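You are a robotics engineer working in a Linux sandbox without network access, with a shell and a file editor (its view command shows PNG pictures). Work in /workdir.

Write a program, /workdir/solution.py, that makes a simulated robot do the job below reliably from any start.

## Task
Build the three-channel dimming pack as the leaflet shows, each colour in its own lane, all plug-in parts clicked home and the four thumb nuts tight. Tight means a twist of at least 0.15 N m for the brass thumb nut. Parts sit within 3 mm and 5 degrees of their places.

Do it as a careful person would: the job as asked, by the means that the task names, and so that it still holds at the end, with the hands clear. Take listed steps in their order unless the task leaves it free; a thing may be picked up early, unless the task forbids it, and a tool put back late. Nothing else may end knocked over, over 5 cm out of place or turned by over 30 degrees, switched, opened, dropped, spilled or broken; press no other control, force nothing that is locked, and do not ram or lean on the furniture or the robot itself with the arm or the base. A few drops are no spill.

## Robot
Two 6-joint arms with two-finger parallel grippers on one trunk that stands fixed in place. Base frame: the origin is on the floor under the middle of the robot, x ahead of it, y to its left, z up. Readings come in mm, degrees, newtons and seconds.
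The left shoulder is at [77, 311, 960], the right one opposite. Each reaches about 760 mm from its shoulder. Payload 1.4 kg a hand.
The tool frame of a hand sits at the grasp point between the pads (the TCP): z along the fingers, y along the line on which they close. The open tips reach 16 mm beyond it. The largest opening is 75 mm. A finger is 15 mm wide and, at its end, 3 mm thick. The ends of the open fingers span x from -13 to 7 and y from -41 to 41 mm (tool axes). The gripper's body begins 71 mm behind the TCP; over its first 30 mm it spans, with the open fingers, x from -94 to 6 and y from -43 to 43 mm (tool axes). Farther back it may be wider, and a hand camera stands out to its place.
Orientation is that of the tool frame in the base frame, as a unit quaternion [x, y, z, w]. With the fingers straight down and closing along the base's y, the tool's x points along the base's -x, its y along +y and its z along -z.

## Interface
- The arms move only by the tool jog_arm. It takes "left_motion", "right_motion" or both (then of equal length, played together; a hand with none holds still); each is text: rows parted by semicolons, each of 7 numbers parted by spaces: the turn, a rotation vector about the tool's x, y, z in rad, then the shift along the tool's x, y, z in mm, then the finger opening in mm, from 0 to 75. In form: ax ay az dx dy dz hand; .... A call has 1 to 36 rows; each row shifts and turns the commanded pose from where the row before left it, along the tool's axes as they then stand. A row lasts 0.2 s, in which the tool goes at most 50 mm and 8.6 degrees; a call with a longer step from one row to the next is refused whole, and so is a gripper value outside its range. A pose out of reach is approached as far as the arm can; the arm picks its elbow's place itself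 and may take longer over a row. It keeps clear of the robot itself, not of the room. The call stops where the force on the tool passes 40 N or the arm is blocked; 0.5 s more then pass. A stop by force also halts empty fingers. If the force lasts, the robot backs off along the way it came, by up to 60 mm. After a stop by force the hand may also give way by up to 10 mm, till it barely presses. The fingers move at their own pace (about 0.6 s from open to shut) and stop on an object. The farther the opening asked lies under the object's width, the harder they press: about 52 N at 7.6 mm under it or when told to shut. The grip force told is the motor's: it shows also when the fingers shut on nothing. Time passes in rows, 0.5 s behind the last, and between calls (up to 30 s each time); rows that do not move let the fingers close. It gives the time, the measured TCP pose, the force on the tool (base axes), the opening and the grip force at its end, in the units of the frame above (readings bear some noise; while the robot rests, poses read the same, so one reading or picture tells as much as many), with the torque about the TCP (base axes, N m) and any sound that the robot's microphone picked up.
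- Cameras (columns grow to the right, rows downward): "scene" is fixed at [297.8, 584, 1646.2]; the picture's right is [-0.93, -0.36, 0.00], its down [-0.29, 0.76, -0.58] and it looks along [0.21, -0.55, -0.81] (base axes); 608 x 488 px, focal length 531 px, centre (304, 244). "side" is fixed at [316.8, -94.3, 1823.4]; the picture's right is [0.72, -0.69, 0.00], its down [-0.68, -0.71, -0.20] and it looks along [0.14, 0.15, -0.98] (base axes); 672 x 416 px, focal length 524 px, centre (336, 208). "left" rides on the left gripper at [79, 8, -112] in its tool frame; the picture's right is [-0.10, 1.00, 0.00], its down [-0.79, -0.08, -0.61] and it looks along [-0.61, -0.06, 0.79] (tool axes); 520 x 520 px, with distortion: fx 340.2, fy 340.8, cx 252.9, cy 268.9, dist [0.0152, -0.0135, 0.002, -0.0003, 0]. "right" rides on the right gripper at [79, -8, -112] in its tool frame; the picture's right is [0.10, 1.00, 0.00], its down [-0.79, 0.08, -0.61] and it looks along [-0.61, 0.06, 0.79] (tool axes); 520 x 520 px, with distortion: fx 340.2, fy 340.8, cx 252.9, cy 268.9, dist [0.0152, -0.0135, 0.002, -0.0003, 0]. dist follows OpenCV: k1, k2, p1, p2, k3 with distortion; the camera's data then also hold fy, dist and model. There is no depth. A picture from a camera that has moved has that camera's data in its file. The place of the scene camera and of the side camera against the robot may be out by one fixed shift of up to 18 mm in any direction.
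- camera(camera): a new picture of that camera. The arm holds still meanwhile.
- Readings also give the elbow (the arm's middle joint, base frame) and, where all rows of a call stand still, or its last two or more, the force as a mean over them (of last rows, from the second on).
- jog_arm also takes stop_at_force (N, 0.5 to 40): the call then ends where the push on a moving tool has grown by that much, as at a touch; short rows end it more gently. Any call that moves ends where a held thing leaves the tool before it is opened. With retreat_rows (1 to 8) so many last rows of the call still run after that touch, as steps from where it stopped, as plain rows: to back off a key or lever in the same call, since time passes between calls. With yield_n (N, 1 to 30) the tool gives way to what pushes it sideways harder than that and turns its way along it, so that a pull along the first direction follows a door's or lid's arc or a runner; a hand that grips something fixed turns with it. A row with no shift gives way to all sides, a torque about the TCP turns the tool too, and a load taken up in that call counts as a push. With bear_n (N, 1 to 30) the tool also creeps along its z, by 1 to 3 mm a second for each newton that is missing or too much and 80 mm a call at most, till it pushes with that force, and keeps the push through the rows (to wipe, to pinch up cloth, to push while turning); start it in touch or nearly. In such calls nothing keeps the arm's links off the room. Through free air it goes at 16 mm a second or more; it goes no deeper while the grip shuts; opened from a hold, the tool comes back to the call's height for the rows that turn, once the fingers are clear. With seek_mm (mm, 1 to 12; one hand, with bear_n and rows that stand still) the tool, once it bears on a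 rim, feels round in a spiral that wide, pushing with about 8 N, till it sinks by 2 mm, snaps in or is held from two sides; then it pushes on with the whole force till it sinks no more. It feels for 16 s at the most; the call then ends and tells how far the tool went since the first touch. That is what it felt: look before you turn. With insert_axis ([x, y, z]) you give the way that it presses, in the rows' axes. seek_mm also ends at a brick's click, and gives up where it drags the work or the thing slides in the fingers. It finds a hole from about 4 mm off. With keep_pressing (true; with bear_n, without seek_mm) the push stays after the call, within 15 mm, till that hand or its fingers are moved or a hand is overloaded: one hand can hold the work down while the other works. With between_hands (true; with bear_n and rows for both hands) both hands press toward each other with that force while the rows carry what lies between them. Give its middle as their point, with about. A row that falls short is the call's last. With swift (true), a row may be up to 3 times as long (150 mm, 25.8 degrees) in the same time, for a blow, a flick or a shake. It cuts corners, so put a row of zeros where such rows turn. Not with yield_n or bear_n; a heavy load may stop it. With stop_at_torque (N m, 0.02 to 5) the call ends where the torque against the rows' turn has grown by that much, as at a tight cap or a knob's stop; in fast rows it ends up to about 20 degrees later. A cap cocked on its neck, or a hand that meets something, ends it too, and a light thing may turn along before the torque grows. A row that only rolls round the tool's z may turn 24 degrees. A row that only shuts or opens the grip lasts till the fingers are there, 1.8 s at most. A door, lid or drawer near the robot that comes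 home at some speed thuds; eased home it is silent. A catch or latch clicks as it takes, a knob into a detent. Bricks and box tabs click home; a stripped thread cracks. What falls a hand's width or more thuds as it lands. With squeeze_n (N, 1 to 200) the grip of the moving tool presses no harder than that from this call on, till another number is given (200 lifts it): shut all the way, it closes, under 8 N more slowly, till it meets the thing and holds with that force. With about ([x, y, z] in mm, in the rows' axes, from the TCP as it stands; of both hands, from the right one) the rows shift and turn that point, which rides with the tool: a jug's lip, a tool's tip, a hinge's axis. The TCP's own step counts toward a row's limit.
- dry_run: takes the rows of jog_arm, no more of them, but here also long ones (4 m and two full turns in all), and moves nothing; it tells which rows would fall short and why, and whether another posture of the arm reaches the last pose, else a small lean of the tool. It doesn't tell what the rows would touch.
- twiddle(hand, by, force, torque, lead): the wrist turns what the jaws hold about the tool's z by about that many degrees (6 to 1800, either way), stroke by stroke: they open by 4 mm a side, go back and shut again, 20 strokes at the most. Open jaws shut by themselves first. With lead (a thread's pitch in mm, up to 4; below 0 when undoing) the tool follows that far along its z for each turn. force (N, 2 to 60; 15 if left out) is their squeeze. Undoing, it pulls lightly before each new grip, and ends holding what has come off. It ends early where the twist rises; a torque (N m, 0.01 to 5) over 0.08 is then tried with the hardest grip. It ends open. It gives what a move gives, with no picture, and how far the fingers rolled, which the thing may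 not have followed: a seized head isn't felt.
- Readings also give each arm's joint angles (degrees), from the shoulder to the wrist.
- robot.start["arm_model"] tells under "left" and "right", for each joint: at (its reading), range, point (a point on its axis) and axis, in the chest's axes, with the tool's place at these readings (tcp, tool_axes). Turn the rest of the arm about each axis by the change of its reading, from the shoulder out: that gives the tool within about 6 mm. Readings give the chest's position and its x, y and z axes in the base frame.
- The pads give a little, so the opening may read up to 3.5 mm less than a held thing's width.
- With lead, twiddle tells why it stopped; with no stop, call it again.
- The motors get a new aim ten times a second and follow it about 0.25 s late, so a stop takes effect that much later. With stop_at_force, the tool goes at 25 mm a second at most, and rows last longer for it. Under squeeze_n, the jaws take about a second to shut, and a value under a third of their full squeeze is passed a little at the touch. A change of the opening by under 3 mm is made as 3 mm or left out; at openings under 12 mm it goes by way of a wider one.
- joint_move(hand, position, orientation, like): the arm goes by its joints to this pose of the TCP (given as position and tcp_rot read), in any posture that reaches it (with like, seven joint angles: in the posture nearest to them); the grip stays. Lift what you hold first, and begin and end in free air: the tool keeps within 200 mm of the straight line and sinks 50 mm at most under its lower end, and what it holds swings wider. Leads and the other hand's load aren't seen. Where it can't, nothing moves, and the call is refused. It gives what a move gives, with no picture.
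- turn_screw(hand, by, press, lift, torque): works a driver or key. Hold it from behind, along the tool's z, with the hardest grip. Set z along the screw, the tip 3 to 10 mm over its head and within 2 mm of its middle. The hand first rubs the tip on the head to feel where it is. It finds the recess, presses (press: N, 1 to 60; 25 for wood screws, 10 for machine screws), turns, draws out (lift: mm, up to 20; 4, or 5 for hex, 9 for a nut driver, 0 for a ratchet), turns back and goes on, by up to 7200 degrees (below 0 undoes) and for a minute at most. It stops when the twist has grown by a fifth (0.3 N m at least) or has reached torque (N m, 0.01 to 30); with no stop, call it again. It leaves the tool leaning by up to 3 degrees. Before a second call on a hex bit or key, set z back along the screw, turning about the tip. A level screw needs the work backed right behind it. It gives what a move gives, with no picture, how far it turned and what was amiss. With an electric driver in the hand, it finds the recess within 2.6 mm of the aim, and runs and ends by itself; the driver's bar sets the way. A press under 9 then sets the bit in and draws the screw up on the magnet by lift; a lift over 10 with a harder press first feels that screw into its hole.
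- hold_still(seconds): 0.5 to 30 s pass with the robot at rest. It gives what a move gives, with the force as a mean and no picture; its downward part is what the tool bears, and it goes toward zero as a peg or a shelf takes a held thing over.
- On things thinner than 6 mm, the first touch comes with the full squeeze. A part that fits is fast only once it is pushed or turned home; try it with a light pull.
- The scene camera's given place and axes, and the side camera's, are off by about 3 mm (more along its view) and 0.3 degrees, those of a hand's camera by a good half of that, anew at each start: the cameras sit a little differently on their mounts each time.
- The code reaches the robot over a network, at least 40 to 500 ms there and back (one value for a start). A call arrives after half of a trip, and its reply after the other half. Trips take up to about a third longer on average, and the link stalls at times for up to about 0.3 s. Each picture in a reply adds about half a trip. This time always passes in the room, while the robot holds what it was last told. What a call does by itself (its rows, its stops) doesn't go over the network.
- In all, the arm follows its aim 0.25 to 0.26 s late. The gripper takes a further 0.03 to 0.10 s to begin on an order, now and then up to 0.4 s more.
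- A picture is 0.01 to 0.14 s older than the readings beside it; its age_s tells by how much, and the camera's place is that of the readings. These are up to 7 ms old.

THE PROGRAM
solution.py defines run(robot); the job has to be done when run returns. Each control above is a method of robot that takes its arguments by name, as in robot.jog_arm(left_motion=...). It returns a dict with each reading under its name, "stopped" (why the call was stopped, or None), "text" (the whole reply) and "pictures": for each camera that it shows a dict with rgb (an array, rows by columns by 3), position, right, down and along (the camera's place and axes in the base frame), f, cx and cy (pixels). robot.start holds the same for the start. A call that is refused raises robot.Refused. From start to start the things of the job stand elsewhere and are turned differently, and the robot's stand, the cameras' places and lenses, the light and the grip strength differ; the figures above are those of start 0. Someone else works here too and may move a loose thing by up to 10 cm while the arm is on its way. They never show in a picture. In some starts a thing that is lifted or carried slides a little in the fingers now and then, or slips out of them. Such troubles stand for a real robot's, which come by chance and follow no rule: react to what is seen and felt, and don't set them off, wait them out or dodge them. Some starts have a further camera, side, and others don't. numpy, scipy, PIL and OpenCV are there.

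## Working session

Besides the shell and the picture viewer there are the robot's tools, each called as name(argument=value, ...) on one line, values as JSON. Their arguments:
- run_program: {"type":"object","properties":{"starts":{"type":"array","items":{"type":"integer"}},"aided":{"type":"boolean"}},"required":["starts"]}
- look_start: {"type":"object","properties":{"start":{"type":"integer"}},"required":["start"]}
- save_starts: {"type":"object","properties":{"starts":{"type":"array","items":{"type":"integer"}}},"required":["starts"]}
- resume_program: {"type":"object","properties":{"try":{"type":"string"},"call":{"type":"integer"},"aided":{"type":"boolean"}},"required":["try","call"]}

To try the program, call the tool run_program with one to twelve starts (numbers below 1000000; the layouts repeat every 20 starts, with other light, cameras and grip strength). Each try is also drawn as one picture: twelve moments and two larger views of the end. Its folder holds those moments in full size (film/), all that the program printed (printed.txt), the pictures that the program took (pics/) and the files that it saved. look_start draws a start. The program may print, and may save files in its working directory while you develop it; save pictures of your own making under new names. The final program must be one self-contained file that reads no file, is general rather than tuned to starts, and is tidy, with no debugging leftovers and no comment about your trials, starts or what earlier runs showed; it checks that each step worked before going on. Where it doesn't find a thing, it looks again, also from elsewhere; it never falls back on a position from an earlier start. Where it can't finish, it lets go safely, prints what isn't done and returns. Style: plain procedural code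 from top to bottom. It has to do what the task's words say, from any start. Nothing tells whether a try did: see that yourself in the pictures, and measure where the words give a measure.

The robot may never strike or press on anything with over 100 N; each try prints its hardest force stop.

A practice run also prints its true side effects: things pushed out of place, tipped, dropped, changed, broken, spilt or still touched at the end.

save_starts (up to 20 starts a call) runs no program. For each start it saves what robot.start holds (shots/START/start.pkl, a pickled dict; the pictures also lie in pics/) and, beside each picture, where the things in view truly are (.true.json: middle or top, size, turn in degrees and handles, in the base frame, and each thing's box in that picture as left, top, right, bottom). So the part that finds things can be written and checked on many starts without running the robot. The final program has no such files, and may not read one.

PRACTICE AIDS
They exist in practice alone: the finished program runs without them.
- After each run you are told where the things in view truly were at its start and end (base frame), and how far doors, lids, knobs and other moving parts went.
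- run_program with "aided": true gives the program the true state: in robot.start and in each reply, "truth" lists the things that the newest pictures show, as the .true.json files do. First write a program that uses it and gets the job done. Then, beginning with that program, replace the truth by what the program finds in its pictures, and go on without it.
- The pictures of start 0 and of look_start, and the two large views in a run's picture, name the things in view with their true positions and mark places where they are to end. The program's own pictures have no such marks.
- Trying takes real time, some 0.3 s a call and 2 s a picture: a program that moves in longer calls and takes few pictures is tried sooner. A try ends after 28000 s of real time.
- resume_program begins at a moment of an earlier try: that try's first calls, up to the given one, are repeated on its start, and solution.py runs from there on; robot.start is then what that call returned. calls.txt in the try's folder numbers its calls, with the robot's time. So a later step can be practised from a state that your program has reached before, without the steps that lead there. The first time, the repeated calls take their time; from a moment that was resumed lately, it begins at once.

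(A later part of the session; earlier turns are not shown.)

run_program(starts=[221,222,223,224,225,226,227,228,229,230,231,240])

```text
start 221: the program ran to its end; ended at 3005 s after 1978 calls; force stops 1, the hardest at 40 N; side effects: none; picture: runs/049_start221/film.png
truly, at the start (base frame, mm): black face plate middle [476.0, -253.0, 778.0], turned -90.0 degrees; white outlet module middle [509.0, 323.0, 767.0], turned -90.0 degrees; white outlet module middle [509.0, 253.0, 767.0], turned -90.0 degrees; white outlet module middle [330.0, 84.0, 767.0], turned 33.0 degrees; yellow fuse middle [317.0, 319.0, 757.0], turned 121.0 degrees; yellow fuse middle [328.0, 38.0, 757.0], turned 0.0 degrees; yellow fuse middle [443.0, 158.0, 757.0], turned -139.0 degrees; red dimmer module middle [510.0, 173.0, 766.0], turned 117.0 degrees; green dimmer module middle [401.0, 197.0, 766.0], turned 107.0 degrees; blue dimmer module middle [219.0, 326.0, 760.0], turned -162.0 degrees; brass thumb nut middle [436.0, 397.0, 752.0], turned -1.0 degrees; brass thumb nut middle [231.0, 173.0, 746.0], turned -158.0 degrees; brass thumb nut middle [214.0, 234.0, 746.0], turned -50.0 degrees; brass thumb nut middle [304.0, 187.0, 757.0], turned 67.0 degrees; red lamp lens middle [359.0, -228.0, 758.0], turned -153.0 degrees; green lamp lens middle [383.0, -364.0, 758.0], turned 31.0 degrees
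truly, at the end (base frame, mm): black face plate middle [476.0, -253.0, 778.0], turned -90.0 degrees; white outlet module middle [438.0, -53.0, 776.0], turned -90.0 degrees; white outlet module middle [438.0, 9.0, 777.0], turned -90.0 degrees; white outlet module middle [438.0, 71.0, 777.0], turned -90.0 degrees; yellow fuse middle [402.0, -53.0, 771.0], turned 90.0 degrees; yellow fuse middle [402.0, 71.0, 771.0], turned 90.0 degrees; yellow fuse middle [402.0, 9.0, 771.0], turned -90.0 degrees; red dimmer module middle [366.0, 70.0, 783.0], turned -89.0 degrees; green dimmer module middle [366.0, 9.0, 787.0], turned 90.0 degrees; blue dimmer module middle [219.0, 326.0, 760.0], turned -162.0 degrees; brass thumb nut middle [436.0, 397.0, 752.0], turned -1.0 degrees; brass thumb nut middle [231.0, 173.0, 746.0], turned -158.0 degrees; brass thumb nut middle [214.0, 234.0, 746.0], turned -50.0 degrees; brass thumb nut middle [304.0, 187.0, 757.0], turned 67.0 degrees; red lamp lens middle [359.0, -228.0, 758.0], turned -153.0 degrees; green lamp lens middle [383.0, -364.0, 758.0], turned 31.0 degrees
Setback: the outlet is no longer there
Setback: injected loss
Setback: injected loss
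Setback: the dimmer did not go home
Setback: no green dimmer was found
Setback: no green dimmer was found
Setback: no green dimmer was found
Setback: no green dimmer was found
Setback: no green dimmer was found
Setback: no green dimmer was found

start 222: the program ran to its end; ended at 1716 s after 1259 calls; force stops 2, the hardest at 49 N; side effects: none; picture: runs/049_start222/film.png
truly, at the start (base frame, mm): black face plate middle [576.0, -403.0, 778.0], turned -90.0 degrees; white outlet module middle [571.0, 175.0, 767.0], turned 96.0 degrees; white outlet module middle [618.0, 33.0, 767.0], turned 131.0 degrees; white outlet module middle [551.0, 35.0, 767.0], turned 139.0 degrees; yellow fuse middle [533.0, 157.0, 757.0], turned 87.0 degrees; yellow fuse middle [424.0, -70.0, 757.0], turned -180.0 degrees; yellow fuse middle [488.0, 4.0, 757.0], turned 86.0 degrees; red dimmer module middle [477.0, 53.0, 766.0], turned -106.0 degrees; green dimmer module middle [394.0, -119.0, 766.0], turned -179.0 degrees; blue dimmer module middle [433.0, 245.0, 761.0], turned 104.0 degrees; brass thumb nut middle [373.0, 198.0, 757.0], turned -172.0 degrees; brass thumb nut middle [388.0, 146.0, 757.0], turned -54.0 degrees; brass thumb nut middle [366.0, 23.0, 757.0], turned -46.0 degrees; brass thumb nut middle [334.0, 125.0, 749.0], turned -172.0 degrees; red lamp lens middle [419.0, -415.0, 758.0], turned 126.0 degrees; green lamp lens middle [378.0, -463.0, 758.0], turned 93.0 degrees
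truly, at the end (base frame, mm): black face plate middle [576.0, -403.0, 778.0], turned -90.0 degrees; white outlet module middle [455.0, -206.0, 777.0], turned 89.0 degrees; white outlet module middle [456.0, -144.0, 777.0], turned 89.0 degrees; white outlet module middle [457.0, -82.0, 776.0], turned 89.0 degrees; yellow fuse middle [407.0, -148.0, 777.0], turned 89.0 degrees; yellow fuse middle [420.0, -144.0, 771.0], turned 90.0 degrees; yellow fuse middle [421.0, -82.0, 771.0], turned 89.0 degrees; red dimmer module middle [477.0, 53.0, 766.0], turned -106.0 degrees; green dimmer module middle [408.0, 72.0, 774.0], turned -29.0 degrees; blue dimmer module middle [433.0, 245.0, 761.0], turned 104.0 degrees; brass thumb nut middle [373.0, 198.0, 757.0], turned -172.0 degrees; brass thumb nut middle [388.0, 146.0, 757.0], turned -54.0 degrees; brass thumb nut middle [366.0, 23.0, 757.0], turned -46.0 degrees; brass thumb nut middle [333.0, 125.0, 749.0], turned -171.0 degrees; red lamp lens middle [419.0, -415.0, 758.0], turned 126.0 degrees; green lamp lens middle [378.0, -463.0, 758.0], turned 93.0 degrees
Setback: injected loss
Setback: the fuse is no longer there
Setback: the fuse did not go home
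Setback: the right arm cannot bring the fuse to its seat
Setback: the right arm cannot bring the fuse to its seat
Setback: the right arm cannot bring the fuse to its seat
Setback: the fuse did not go home
Setback: no yellow fuse was found
Setback: no yellow fuse was found

start 223: the program ran to its end; ended at 2486 s after 1764 calls; force stops 0; side effects: none; picture: runs/049_start223/film.png
truly, at the start (base frame, mm): black face plate middle [576.0, -353.0, 778.0], turned -90.0 degrees; white outlet module middle [569.0, 231.0, 767.0], turned -160.0 degrees; white outlet module middle [480.0, 186.0, 767.0], turned -167.0 degrees; white outlet module middle [593.0, 74.0, 767.0], turned -170.0 degrees; yellow fuse middle [397.0, 223.0, 757.0], turned 36.0 degrees; yellow fuse middle [560.0, 127.0, 757.0], turned -76.0 degrees; yellow fuse middle [562.0, 185.0, 757.0], turned -108.0 degrees; red dimmer module middle [495.0, 103.0, 766.0], turned -60.0 degrees; green dimmer module middle [424.0, -48.0, 766.0], turned -40.0 degrees; blue dimmer module middle [307.0, 286.0, 763.0], turned 56.0 degrees; brass thumb nut middle [457.0, 245.0, 757.0], turned 176.0 degrees; brass thumb nut middle [347.0, 86.0, 757.0], turned 119.0 degrees; brass thumb nut middle [451.0, 11.0, 757.0], turned 40.0 degrees; brass thumb nut middle [330.0, 3.0, 746.0], turned -178.0 degrees; red lamp lens middle [375.0, -379.0, 758.0], turned -163.0 degrees; green lamp lens middle [420.0, -444.0, 758.0], turned 52.0 degrees
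truly, at the end (base frame, mm): 
Setback: the outlet did not go home
Setback: the outlet did not go home
Setback: the fuse did not go home
Setback: no yellow fuse was found
Setback: no yellow fuse was found
Setback: injected loss
Setback: no red dimmer was found
Setback: no red dimmer was found
Setback: no red dimmer was found
Setback: no red dimmer was found
Setback: no red dimmer was found
Setback: no red dimmer was found

start 224: the program ran to its end; ended at 3363 s after 1970 calls; force stops 0; side effects: none; picture: runs/049_start224/film.png
truly, at the start (base frame, mm): black face plate middle [526.0, -303.0, 778.0], turned -90.0 degrees; white outlet module middle [507.0, 307.0, 767.0], turned -131.0 degrees; white outlet module middle [447.0, 134.0, 767.0], turned 4.0 degrees; white outlet module middle [537.0, 123.0, 767.0], turned -91.0 degrees; yellow fuse middle [310.0, 288.0, 757.0], turned -132.0 degrees; yellow fuse middle [494.0, 203.0, 762.0], turned -90.0 degrees; yellow fuse middle [494.0, 133.0, 762.0], turned -90.0 degrees; red dimmer module middle [441.0, 201.0, 766.0], turned 3.0 degrees; green dimmer module middle [380.0, 31.0, 766.0], turned 94.0 degrees; blue dimmer module middle [403.0, 276.0, 766.0], turned -168.0 degrees; brass thumb nut middle [412.0, 321.0, 757.0], turned -158.0 degrees; brass thumb nut middle [284.0, 110.0, 749.0], turned -23.0 degrees; brass thumb nut middle [386.0, 82.0, 757.0], turned -88.0 degrees; brass thumb nut middle [357.0, 198.0, 757.0], turned 149.0 degrees; red lamp lens middle [349.0, -299.0, 758.0], turned -90.0 degrees; green lamp lens middle [375.0, -234.0, 758.0], turned 5.0 degrees
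truly, at the end (base frame, mm): black face plate middle [526.0, -303.0, 778.0], turned -90.0 degrees; white outlet module middle [446.0, -106.0, 777.0], turned -92.0 degrees; white outlet module middle [452.0, 18.0, 777.0], turned 87.0 degrees; white outlet module middle [449.0, -44.0, 777.0], turned -93.0 degrees; yellow fuse middle [409.0, -104.0, 771.0], turned -92.0 degrees; yellow fuse middle [413.0, -42.0, 771.0], turned 87.0 degrees; yellow fuse middle [416.0, 20.0, 771.0], turned -93.0 degrees; red dimmer module middle [380.0, 21.0, 783.0], turned 87.0 degrees; green dimmer module middle [377.0, -41.0, 787.0], turned -93.0 degrees; blue dimmer module middle [403.0, 276.0, 766.0], turned -168.0 degrees; brass thumb nut middle [412.0, 321.0, 757.0], turned -158.0 degrees; brass thumb nut middle [283.0, 110.0, 749.0], turned -23.0 degrees; brass thumb nut middle [539.0, 197.0, 757.0], turned 107.0 degrees; brass thumb nut middle [357.0, 198.0, 757.0], turned 149.0 degrees; red lamp lens middle [349.0, -299.0, 758.0], turned -90.0 degrees; green lamp lens middle [375.0, -234.0, 758.0], turned 5.0 degrees
Setback: the outlet did not go home
Setback: injected loss
Setback: injected loss
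Setback: no green dimmer was found
Setback: no green dimmer was found
Setback: no green dimmer was found
Setback: no green dimmer was found
Setback: no green dimmer was found
Setback: no green dimmer was found

start 225: the program ran to its end; ended at 2138 s after 1471 calls; force stops 0; side effects: none; picture: runs/049_start225/film.png
truly, at the start (base frame, mm): black face plate middle [476.0, -353.0, 778.0], turned -90.0 degrees; white outlet module middle [509.0, 223.0, 767.0], turned -90.0 degrees; white outlet module middle [509.0, 153.0, 767.0], turned -90.0 degrees; white outlet module middle [477.0, 90.0, 767.0], turned -157.0 degrees; yellow fuse middle [249.0, 223.0, 757.0], turned -3.0 degrees; yellow fuse middle [467.0, 190.0, 757.0], turned 100.0 degrees; yellow fuse middle [413.0, 103.0, 757.0], turned -127.0 degrees; red dimmer module middle [310.0, -101.0, 766.0], turned 158.0 degrees; green dimmer module middle [374.0, 83.0, 774.0], turned -90.0 degrees; blue dimmer module middle [418.0, 308.0, 754.0], turned -158.0 degrees; brass thumb nut middle [400.0, 208.0, 757.0], turned 28.0 degrees; brass thumb nut middle [250.0, 120.0, 757.0], turned 148.0 degrees; brass thumb nut middle [260.0, 36.0, 757.0], turned 72.0 degrees; brass thumb nut middle [307.0, 95.0, 757.0], turned -111.0 degrees; red lamp lens middle [299.0, -349.0, 758.0], turned -90.0 degrees; green lamp lens middle [291.0, -395.0, 758.0], turned -136.0 degrees
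truly, at the end (base frame, mm): black face plate middle [476.0, -353.0, 778.0], turned -90.0 degrees; white outlet module middle [449.0, -92.0, 777.0], turned -91.0 degrees; white outlet module middle [448.0, -154.0, 777.0], turned -91.0 degrees; white outlet module middle [449.0, -30.0, 776.0], turned -91.0 degrees; yellow fuse middle [412.0, -93.0, 794.0], turned 90.0 degrees; yellow fuse middle [413.0, -92.0, 772.0], turned 89.0 degrees; yellow fuse middle [413.0, -30.0, 771.0], turned 89.0 degrees; red dimmer module middle [282.0, -45.0, 774.0], turned -30.0 degrees; green dimmer module middle [374.0, 83.0, 774.0], turned -90.0 degrees; blue dimmer module middle [418.0, 308.0, 754.0], turned -158.0 degrees; brass thumb nut middle [400.0, 208.0, 757.0], turned 28.0 degrees; brass thumb nut middle [250.0, 120.0, 757.0], turned 148.0 degrees; brass thumb nut middle [260.0, 36.0, 757.0], turned 72.0 degrees; brass thumb nut middle [307.0, 95.0, 757.0], turned -111.0 degrees; red lamp lens middle [299.0, -349.0, 758.0], turned -90.0 degrees; green lamp lens middle [291.0, -395.0, 758.0], turned -136.0 degrees
Setback: injected loss
Setback: the right arm was stopped: stopped in row 18 (right hand): the arm was blocked; the commanded pose is now the measured one
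Setback: the outlet is no longer there
Setback: injected loss
Setback: the right arm cannot bring the fuse to its seat
Setback: the right arm cannot bring the fuse to its seat
Setback: no yellow fuse was found
Setback: no yellow fuse was found
Setback: no yellow fuse was found
Setback: no yellow fuse was found

start 226: the program ran to its end; ended at 2415 s after 1647 calls; force stops 1, the hardest at 45 N; side effects: none; picture: runs/049_start226/film.png
truly, at the start (base frame, mm): black face plate middle [526.0, -303.0, 778.0], turned -90.0 degrees; white outlet module middle [559.0, 273.0, 767.0], turned -90.0 degrees; white outlet module middle [559.0, 203.0, 767.0], turned -90.0 degrees; white outlet module middle [559.0, 133.0, 767.0], turned -90.0 degrees; yellow fuse middle [597.0, 352.0, 751.0], turned 165.0 degrees; yellow fuse middle [506.0, 240.0, 757.0], turned 13.0 degrees; yellow fuse middle [494.0, 133.0, 762.0], turned -90.0 degrees; red dimmer module middle [443.0, 114.0, 766.0], turned 42.0 degrees; green dimmer module middle [372.0, 15.0, 766.0], turned 135.0 degrees; blue dimmer module middle [284.0, 331.0, 755.0], turned 70.0 degrees; brass thumb nut middle [380.0, 259.0, 757.0], turned 141.0 degrees; brass thumb nut middle [309.0, 134.0, 757.0], turned 72.0 degrees; brass thumb nut middle [363.0, 103.0, 757.0], turned -40.0 degrees; brass thumb nut middle [281.0, 211.0, 746.0], turned -178.0 degrees; red lamp lens middle [324.0, -409.0, 758.0], turned -103.0 degrees; green lamp lens middle [432.0, -351.0, 758.0], turned -157.0 degrees
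truly, at the end (base frame, mm): black face plate middle [526.0, -303.0, 778.0], turned -90.0 degrees; white outlet module middle [437.0, -106.0, 777.0], turned -92.0 degrees; white outlet module middle [439.0, -44.0, 777.0], turned -92.0 degrees; white outlet module middle [440.0, 18.0, 777.0], turned -92.0 degrees; yellow fuse middle [401.0, -105.0, 771.0], turned -92.0 degrees; yellow fuse middle [403.0, -43.0, 771.0], turned -92.0 degrees; yellow fuse middle [405.0, 19.0, 771.0], turned -92.0 degrees; red dimmer module middle [369.0, 20.0, 786.0], turned -92.0 degrees; green dimmer module middle [333.0, 254.0, 774.0], turned -7.0 degrees; blue dimmer module middle [284.0, 331.0, 755.0], turned 70.0 degrees; brass thumb nut middle [380.0, 259.0, 757.0], turned 141.0 degrees; brass thumb nut middle [309.0, 134.0, 757.0], turned 72.0 degrees; brass thumb nut middle [355.0, 143.0, 757.0], turned 91.0 degrees; brass thumb nut middle [281.0, 211.0, 746.0], turned -178.0 degrees; red lamp lens middle [324.0, -409.0, 758.0], turned -103.0 degrees; green lamp lens middle [432.0, -351.0, 758.0], turned -157.0 degrees
Setback: injected loss
Setback: the fuse is no longer there
Setback: the fuse did not go home
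Setback: the fuse did not go home
Setback: the dimmer did not go home
Setback: no red dimmer was found
Setback: no red dimmer was found
Setback: no red dimmer was found
Setback: no red dimmer was found
Setback: no red dimmer was found
Setback: no red dimmer was found

start 227: the program ran to its end; ended at 3171 s after 2012 calls; force stops 0; side effects: none; picture: runs/049_start227/film.png
truly, at the start (base frame, mm): black face plate middle [476.0, -303.0, 778.0], turned -90.0 degrees; white outlet module middle [548.0, 100.0, 767.0], turned 170.0 degrees; white outlet module middle [485.0, 130.0, 767.0], turned 27.0 degrees; white outlet module middle [311.0, -17.0, 767.0], turned -63.0 degrees; yellow fuse middle [308.0, 320.0, 757.0], turned -107.0 degrees; yellow fuse middle [408.0, 120.0, 757.0], turned 88.0 degrees; yellow fuse middle [402.0, 184.0, 757.0], turned -60.0 degrees; red dimmer module middle [316.0, 44.0, 766.0], turned 163.0 degrees; green dimmer module middle [374.0, 133.0, 774.0], turned -90.0 degrees; blue dimmer module middle [404.0, 320.0, 766.0], turned 75.0 degrees; brass thumb nut middle [335.0, 262.0, 757.0], turned 86.0 degrees; brass thumb nut middle [233.0, 65.0, 749.0], turned 131.0 degrees; brass thumb nut middle [231.0, 243.0, 746.0], turned -108.0 degrees; brass thumb nut middle [273.0, 135.0, 757.0], turned -1.0 degrees; red lamp lens middle [287.0, -283.0, 758.0], turned -179.0 degrees; green lamp lens middle [299.0, -361.0, 758.0], turned -90.0 degrees
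truly, at the end (base frame, mm): black face plate middle [476.0, -303.0, 778.0], turned -90.0 degrees; white outlet module middle [449.0, -105.0, 777.0], turned -92.0 degrees; white outlet module middle [451.0, 19.0, 777.0], turned 89.0 degrees; white outlet module middle [450.0, -43.0, 777.0], turned -91.0 degrees; yellow fuse middle [413.0, -104.0, 771.0], turned 89.0 degrees; yellow fuse middle [415.0, 19.0, 772.0], turned -91.0 degrees; yellow fuse middle [414.0, -42.0, 771.0], turned 89.0 degrees; red dimmer module middle [379.0, 20.0, 783.0], turned 89.0 degrees; green dimmer module middle [378.0, -42.0, 787.0], turned -91.0 degrees; blue dimmer module middle [404.0, 320.0, 766.0], turned 75.0 degrees; brass thumb nut middle [335.0, 262.0, 757.0], turned 86.0 degrees; brass thumb nut middle [232.0, 64.0, 749.0], turned 131.0 degrees; brass thumb nut middle [231.0, 243.0, 746.0], turned -108.0 degrees; brass thumb nut middle [273.0, 135.0, 757.0], turned -1.0 degrees; red lamp lens middle [287.0, -283.0, 758.0], turned -179.0 degrees; green lamp lens middle [299.0, -361.0, 758.0], turned -90.0 degrees
Setback: the outlet did not go home
Setback: the outlet did not go home
Setback: the fuse did not go home
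Setback: injected loss
Setback: no green dimmer was found
Setback: no green dimmer was found
Setback: no green dimmer was found
Setback: no green dimmer was found
Setback: no green dimmer was found
Setback: no green dimmer was found

start 228: the program ran to its end; ended at 1330 s after 963 calls; force stops 1, the hardest at 40 N; side effects: none; picture: runs/049_start228/film.png
truly, at the start (base frame, mm): black face plate middle [526.0, -353.0, 778.0], turned -90.0 degrees; white outlet module middle [559.0, 223.0, 767.0], turned -90.0 degrees; white outlet module middle [559.0, 153.0, 767.0], turned -90.0 degrees; white outlet module middle [559.0, 83.0, 767.0], turned -90.0 degrees; yellow fuse middle [544.0, 304.0, 751.0], turned 163.0 degrees; yellow fuse middle [500.0, 191.0, 757.0], turned -67.0 degrees; yellow fuse middle [511.0, 152.0, 757.0], turned 88.0 degrees; red dimmer module middle [424.0, 153.0, 774.0], turned -90.0 degrees; green dimmer module middle [424.0, 83.0, 774.0], turned -90.0 degrees; blue dimmer module middle [449.0, 294.0, 762.0], turned 70.0 degrees; brass thumb nut middle [324.0, 204.0, 757.0], turned 156.0 degrees; brass thumb nut middle [398.0, 19.0, 757.0], turned 18.0 degrees; brass thumb nut middle [280.0, 28.0, 746.0], turned -22.0 degrees; brass thumb nut middle [352.0, 139.0, 757.0], turned -80.0 degrees; red lamp lens middle [348.0, -362.0, 758.0], turned -115.0 degrees; green lamp lens middle [362.0, -409.0, 758.0], turned 83.0 degrees
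truly, at the end (base frame, mm): black face plate middle [526.0, -353.0, 778.0], turned -90.0 degrees; white outlet module middle [447.0, -150.0, 777.0], turned -89.0 degrees; white outlet module middle [445.0, -88.0, 777.0], turned -89.0 degrees; white outlet module middle [444.0, -27.0, 777.0], turned -89.0 degrees; yellow fuse middle [511.0, -107.0, 763.0], turned 179.0 degrees; yellow fuse middle [410.0, -89.0, 773.0], turned -88.0 degrees; yellow fuse middle [408.0, -27.0, 771.0], turned -89.0 degrees; red dimmer module middle [424.0, 153.0, 774.0], turned -90.0 degrees; green dimmer module middle [424.0, 83.0, 774.0], turned -90.0 degrees; blue dimmer module middle [450.0, 294.0, 762.0], turned 70.0 degrees; brass thumb nut middle [324.0, 204.0, 757.0], turned 156.0 degrees; brass thumb nut middle [358.0, 95.0, 757.0], turned 119.0 degrees; brass thumb nut middle [280.0, 28.0, 746.0], turned -22.0 degrees; brass thumb nut middle [352.0, 139.0, 757.0], turned -80.0 degrees; red lamp lens middle [348.0, -362.0, 758.0], turned -115.0 degrees; green lamp lens middle [362.0, -409.0, 758.0], turned 83.0 degrees
Setback: the outlet did not go home
Setback: injected loss
Setback: the right arm cannot bring the fuse to its seat
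Setback: the right arm cannot bring the fuse to its seat
Setback: the right arm cannot bring the fuse to its seat
Setback: the right arm cannot bring the fuse to its seat
Setback: the right arm cannot bring the fuse to its seat
Setback: the right arm cannot bring the fuse to its seat

start 229: the program ran to its end; ended at 2161 s after 1485 calls; force stops 2, the hardest at 44 N; side effects: none; picture: runs/049_start229/film.png
truly, at the start (base frame, mm): black face plate middle [476.0, -353.0, 778.0], turned -90.0 degrees; white outlet module middle [604.0, 226.0, 757.0], turned 1.0 degrees; white outlet module middle [386.0, 64.0, 767.0], turned 49.0 degrees; white outlet module middle [508.0, 57.0, 767.0], turned 174.0 degrees; yellow fuse middle [342.0, 298.0, 746.0], turned 161.0 degrees; yellow fuse middle [519.0, 107.0, 757.0], turned -41.0 degrees; yellow fuse middle [457.0, 95.0, 757.0], turned -52.0 degrees; red dimmer module middle [398.0, 168.0, 766.0], turned -170.0 degrees; green dimmer module middle [286.0, -99.0, 766.0], turned -62.0 degrees; blue dimmer module middle [225.0, 288.0, 756.0], turned 178.0 degrees; brass thumb nut middle [495.0, 293.0, 749.0], turned -108.0 degrees; brass thumb nut middle [235.0, 140.0, 751.0], turned -59.0 degrees; brass thumb nut middle [274.0, 186.0, 757.0], turned 96.0 degrees; brass thumb nut middle [329.0, 100.0, 757.0], turned -164.0 degrees; red lamp lens middle [275.0, -470.0, 758.0], turned 152.0 degrees; green lamp lens middle [314.0, -398.0, 758.0], turned -81.0 degrees
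truly, at the end (base frame, mm): black face plate middle [476.0, -353.0, 778.0], turned -90.0 degrees; white outlet module middle [449.0, -156.0, 777.0], turned -91.0 degrees; white outlet module middle [452.0, -32.0, 777.0], turned -91.0 degrees; white outlet module middle [450.0, -94.0, 776.0], turned 88.0 degrees; yellow fuse middle [411.0, -155.0, 772.0], turned -91.0 degrees; yellow fuse middle [414.0, -93.0, 771.0], turned -92.0 degrees; yellow fuse middle [416.0, -31.0, 771.0], turned -92.0 degrees; red dimmer module middle [380.0, -30.0, 787.0], turned -92.0 degrees; green dimmer module middle [286.0, -99.0, 766.0], turned -62.0 degrees; blue dimmer module middle [225.0, 288.0, 756.0], turned 178.0 degrees; brass thumb nut middle [495.0, 293.0, 749.0], turned -108.0 degrees; brass thumb nut middle [235.0, 140.0, 751.0], turned -59.0 degrees; brass thumb nut middle [274.0, 186.0, 757.0], turned 96.0 degrees; brass thumb nut middle [329.0, 100.0, 757.0], turned -164.0 degrees; red lamp lens middle [275.0, -470.0, 758.0], turned 152.0 degrees; green lamp lens middle [314.0, -398.0, 758.0], turned -81.0 degrees
Setback: injected loss
Setback: injected loss
Setback: the dimmer did not go home
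Setback: no red dimmer was found
Setback: no red dimmer was found
Setback: no red dimmer was found
Setback: no red dimmer was found
Setback: no red dimmer was found
Setback: no red dimmer was found

start 230: the program ran to its end; ended at 3130 s after 2092 calls; force stops 1, the hardest at 45 N; side effects: none; picture: runs/049_start230/film.png
truly, at the start (base frame, mm): black face plate middle [576.0, -403.0, 778.0], turned -90.0 degrees; white outlet module middle [609.0, 173.0, 767.0], turned -90.0 degrees; white outlet module middle [389.0, -61.0, 767.0], turned -73.0 degrees; white outlet module middle [609.0, 33.0, 767.0], turned -90.0 degrees; yellow fuse middle [666.0, 243.0, 751.0], turned -100.0 degrees; yellow fuse middle [565.0, 27.0, 757.0], turned 64.0 degrees; yellow fuse middle [512.0, 71.0, 757.0], turned -107.0 degrees; red dimmer module middle [490.0, 133.0, 766.0], turned -61.0 degrees; green dimmer module middle [561.0, 130.0, 766.0], turned 5.0 degrees; blue dimmer module middle [478.0, 264.0, 763.0], turned 28.0 degrees; brass thumb nut middle [362.0, 184.0, 757.0], turned -122.0 degrees; brass thumb nut middle [336.0, -38.0, 751.0], turned -89.0 degrees; brass thumb nut middle [363.0, 48.0, 757.0], turned -65.0 degrees; brass thumb nut middle [345.0, 100.0, 757.0], turned -146.0 degrees; red lamp lens middle [422.0, -425.0, 758.0], turned -10.0 degrees; green lamp lens middle [432.0, -517.0, 758.0], turned -91.0 degrees
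truly, at the end (base frame, mm): black face plate middle [576.0, -403.0, 778.0], turned -90.0 degrees; white outlet module middle [456.0, -205.0, 776.0], turned -90.0 degrees; white outlet module middle [457.0, -81.0, 777.0], turned -91.0 degrees; white outlet module middle [456.0, -143.0, 777.0], turned 89.0 degrees; yellow fuse middle [420.0, -205.0, 772.0], turned 89.0 degrees; yellow fuse middle [420.0, -143.0, 771.0], turned -91.0 degrees; yellow fuse middle [421.0, -81.0, 771.0], turned 89.0 degrees; red dimmer module middle [385.0, -81.0, 783.0], turned -91.0 degrees; green dimmer module middle [384.0, -143.0, 787.0], turned 89.0 degrees; blue dimmer module middle [478.0, 264.0, 763.0], turned 28.0 degrees; brass thumb nut middle [362.0, 184.0, 757.0], turned -122.0 degrees; brass thumb nut middle [409.0, 99.0, 757.0], turned -14.0 degrees; brass thumb nut middle [363.0, 48.0, 757.0], turned -65.0 degrees; brass thumb nut middle [345.0, 100.0, 757.0], turned -146.0 degrees; red lamp lens middle [422.0, -425.0, 758.0], turned -10.0 degrees; green lamp lens middle [432.0, -517.0, 758.0], turned -91.0 degrees
Setback: injected loss
Setback: the fuse did not go home
Setback: the fuse did not go home
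Setback: the dimmer did not go home
Setback: no green dimmer was found
Setback: no green dimmer was found
Setback: no green dimmer was found
Setback: no green dimmer was found
Setback: no green dimmer was found
Setback: no green dimmer was found

start 231: the program ran to its end; ended at 1431 s after 1090 calls; force stops 1, the hardest at 46 N; side effects: none; picture: runs/049_start231/film.png
truly, at the start (base frame, mm): black face plate middle [576.0, -253.0, 778.0], turned -90.0 degrees; white outlet module middle [609.0, 323.0, 767.0], turned -90.0 degrees; white outlet module middle [609.0, 253.0, 767.0], turned -90.0 degrees; white outlet module middle [609.0, 183.0, 767.0], turned -90.0 degrees; yellow fuse middle [498.0, 380.0, 757.0], turned -74.0 degrees; yellow fuse middle [563.0, 241.0, 757.0], turned 39.0 degrees; yellow fuse middle [492.0, 205.0, 757.0], turned -169.0 degrees; red dimmer module middle [502.0, 274.0, 766.0], turned 164.0 degrees; green dimmer module middle [388.0, 55.0, 766.0], turned 18.0 degrees; blue dimmer module middle [385.0, 416.0, 763.0], turned -3.0 degrees; brass thumb nut middle [429.0, 368.0, 757.0], turned -42.0 degrees; brass thumb nut middle [348.0, 247.0, 757.0], turned 146.0 degrees; brass thumb nut middle [443.0, 216.0, 757.0], turned -159.0 degrees; brass thumb nut middle [388.0, 141.0, 757.0], turned -180.0 degrees; red lamp lens middle [476.0, -212.0, 758.0], turned 11.0 degrees; green lamp lens middle [373.0, -271.0, 758.0], turned 28.0 degrees
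truly, at the end (base frame, mm): black face plate middle [576.0, -253.0, 778.0], turned -90.0 degrees; white outlet module middle [431.0, -14.0, 777.0], turned -83.0 degrees; white outlet module middle [423.0, 47.0, 777.0], turned -82.0 degrees; white outlet module middle [415.0, 109.0, 777.0], turned -82.0 degrees; yellow fuse middle [385.0, 78.0, 772.0], turned -17.0 degrees; yellow fuse middle [510.0, 53.0, 762.0], turned -130.0 degrees; yellow fuse middle [379.0, 104.0, 771.0], turned 97.0 degrees; red dimmer module middle [502.0, 274.0, 766.0], turned 164.0 degrees; green dimmer module middle [379.0, -172.0, 774.0], turned 10.0 degrees; blue dimmer module middle [385.0, 416.0, 763.0], turned -3.0 degrees; brass thumb nut middle [429.0, 368.0, 757.0], turned -42.0 degrees; brass thumb nut middle [348.0, 247.0, 757.0], turned 146.0 degrees; brass thumb nut middle [443.0, 216.0, 757.0], turned -159.0 degrees; brass thumb nut middle [380.0, 193.0, 757.0], turned -113.0 degrees; red lamp lens middle [476.0, -212.0, 758.0], turned 11.0 degrees; green lamp lens middle [373.0, -271.0, 758.0], turned 28.0 degrees
Setback: the outlet did not go home
Setback: the outlet did not go home
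Setback: the fuse did not go home
Setback: the left arm cannot bring the fuse to its seat
Setback: the left arm cannot bring the fuse to its seat
Setback: the left arm cannot bring the fuse to its seat
Setback: the left arm cannot bring the fuse to its seat
Setback: the fuse did not go home
Setback: the case could not be made out

start 240: the program ran to its end; ended at 1934 s after 1076 calls; force stops 0; side effects: none; picture: runs/049_start240/film.png
truly, at the start (base frame, mm): black face plate middle [626.0, -253.0, 778.0], turned -90.0 degrees; white outlet module middle [659.0, 323.0, 767.0], turned -90.0 degrees; white outlet module middle [659.0, 253.0, 767.0], turned -90.0 degrees; white outlet module middle [659.0, 183.0, 767.0], turned -90.0 degrees; yellow fuse middle [438.0, 337.0, 757.0], turned -103.0 degrees; yellow fuse middle [575.0, 227.0, 757.0], turned -4.0 degrees; yellow fuse middle [558.0, 192.0, 757.0], turned -33.0 degrees; red dimmer module middle [524.0, 253.0, 774.0], turned -90.0 degrees; green dimmer module middle [477.0, 67.0, 766.0], turned -111.0 degrees; blue dimmer module middle [577.0, 335.0, 766.0], turned 29.0 degrees; brass thumb nut middle [465.0, 394.0, 752.0], turned 0.0 degrees; brass thumb nut middle [396.0, 158.0, 757.0], turned 123.0 degrees; brass thumb nut middle [484.0, 193.0, 757.0], turned -63.0 degrees; brass thumb nut middle [382.0, 202.0, 746.0], turned -27.0 degrees; red lamp lens middle [494.0, -311.0, 758.0], turned 68.0 degrees; green lamp lens middle [426.0, -346.0, 758.0], turned -166.0 degrees
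truly, at the end (base frame, mm): black face plate middle [626.0, -253.0, 778.0], turned -90.0 degrees; white outlet module middle [500.0, -45.0, 777.0], turned 91.0 degrees; white outlet module middle [498.0, 17.0, 777.0], turned -89.0 degrees; white outlet module middle [497.0, 79.0, 776.0], turned -89.0 degrees; yellow fuse middle [516.0, 159.0, 757.0], turned -108.0 degrees; yellow fuse middle [462.0, 16.0, 771.0], turned 91.0 degrees; yellow fuse middle [461.0, 78.0, 771.0], turned -89.0 degrees; red dimmer module middle [524.0, 253.0, 774.0], turned -89.0 degrees; green dimmer module middle [434.0, 193.0, 774.0], turned -9.0 degrees; blue dimmer module middle [577.0, 335.0, 766.0], turned 30.0 degrees; brass thumb nut middle [465.0, 394.0, 752.0], turned 0.0 degrees; brass thumb nut middle [396.0, 158.0, 757.0], turned 123.0 degrees; brass thumb nut middle [484.0, 193.0, 757.0], turned -63.0 degrees; brass thumb nut middle [379.0, 202.0, 746.0], turned -26.0 degrees; red lamp lens middle [494.0, -311.0, 758.0], turned 68.0 degrees; green lamp lens middle [426.0, -346.0, 758.0], turned -166.0 degrees
Setback: the outlet did not go home
Setback: injected loss
Setback: the left arm cannot bring the fuse to its seat
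Setback: the left arm cannot bring the fuse to its seat
Setback: the left arm cannot bring the fuse to its seat
Setback: the left arm cannot bring the fuse to its seat
Setback: the left arm cannot bring the fuse to its seat
Setback: the fuse did not go home
```

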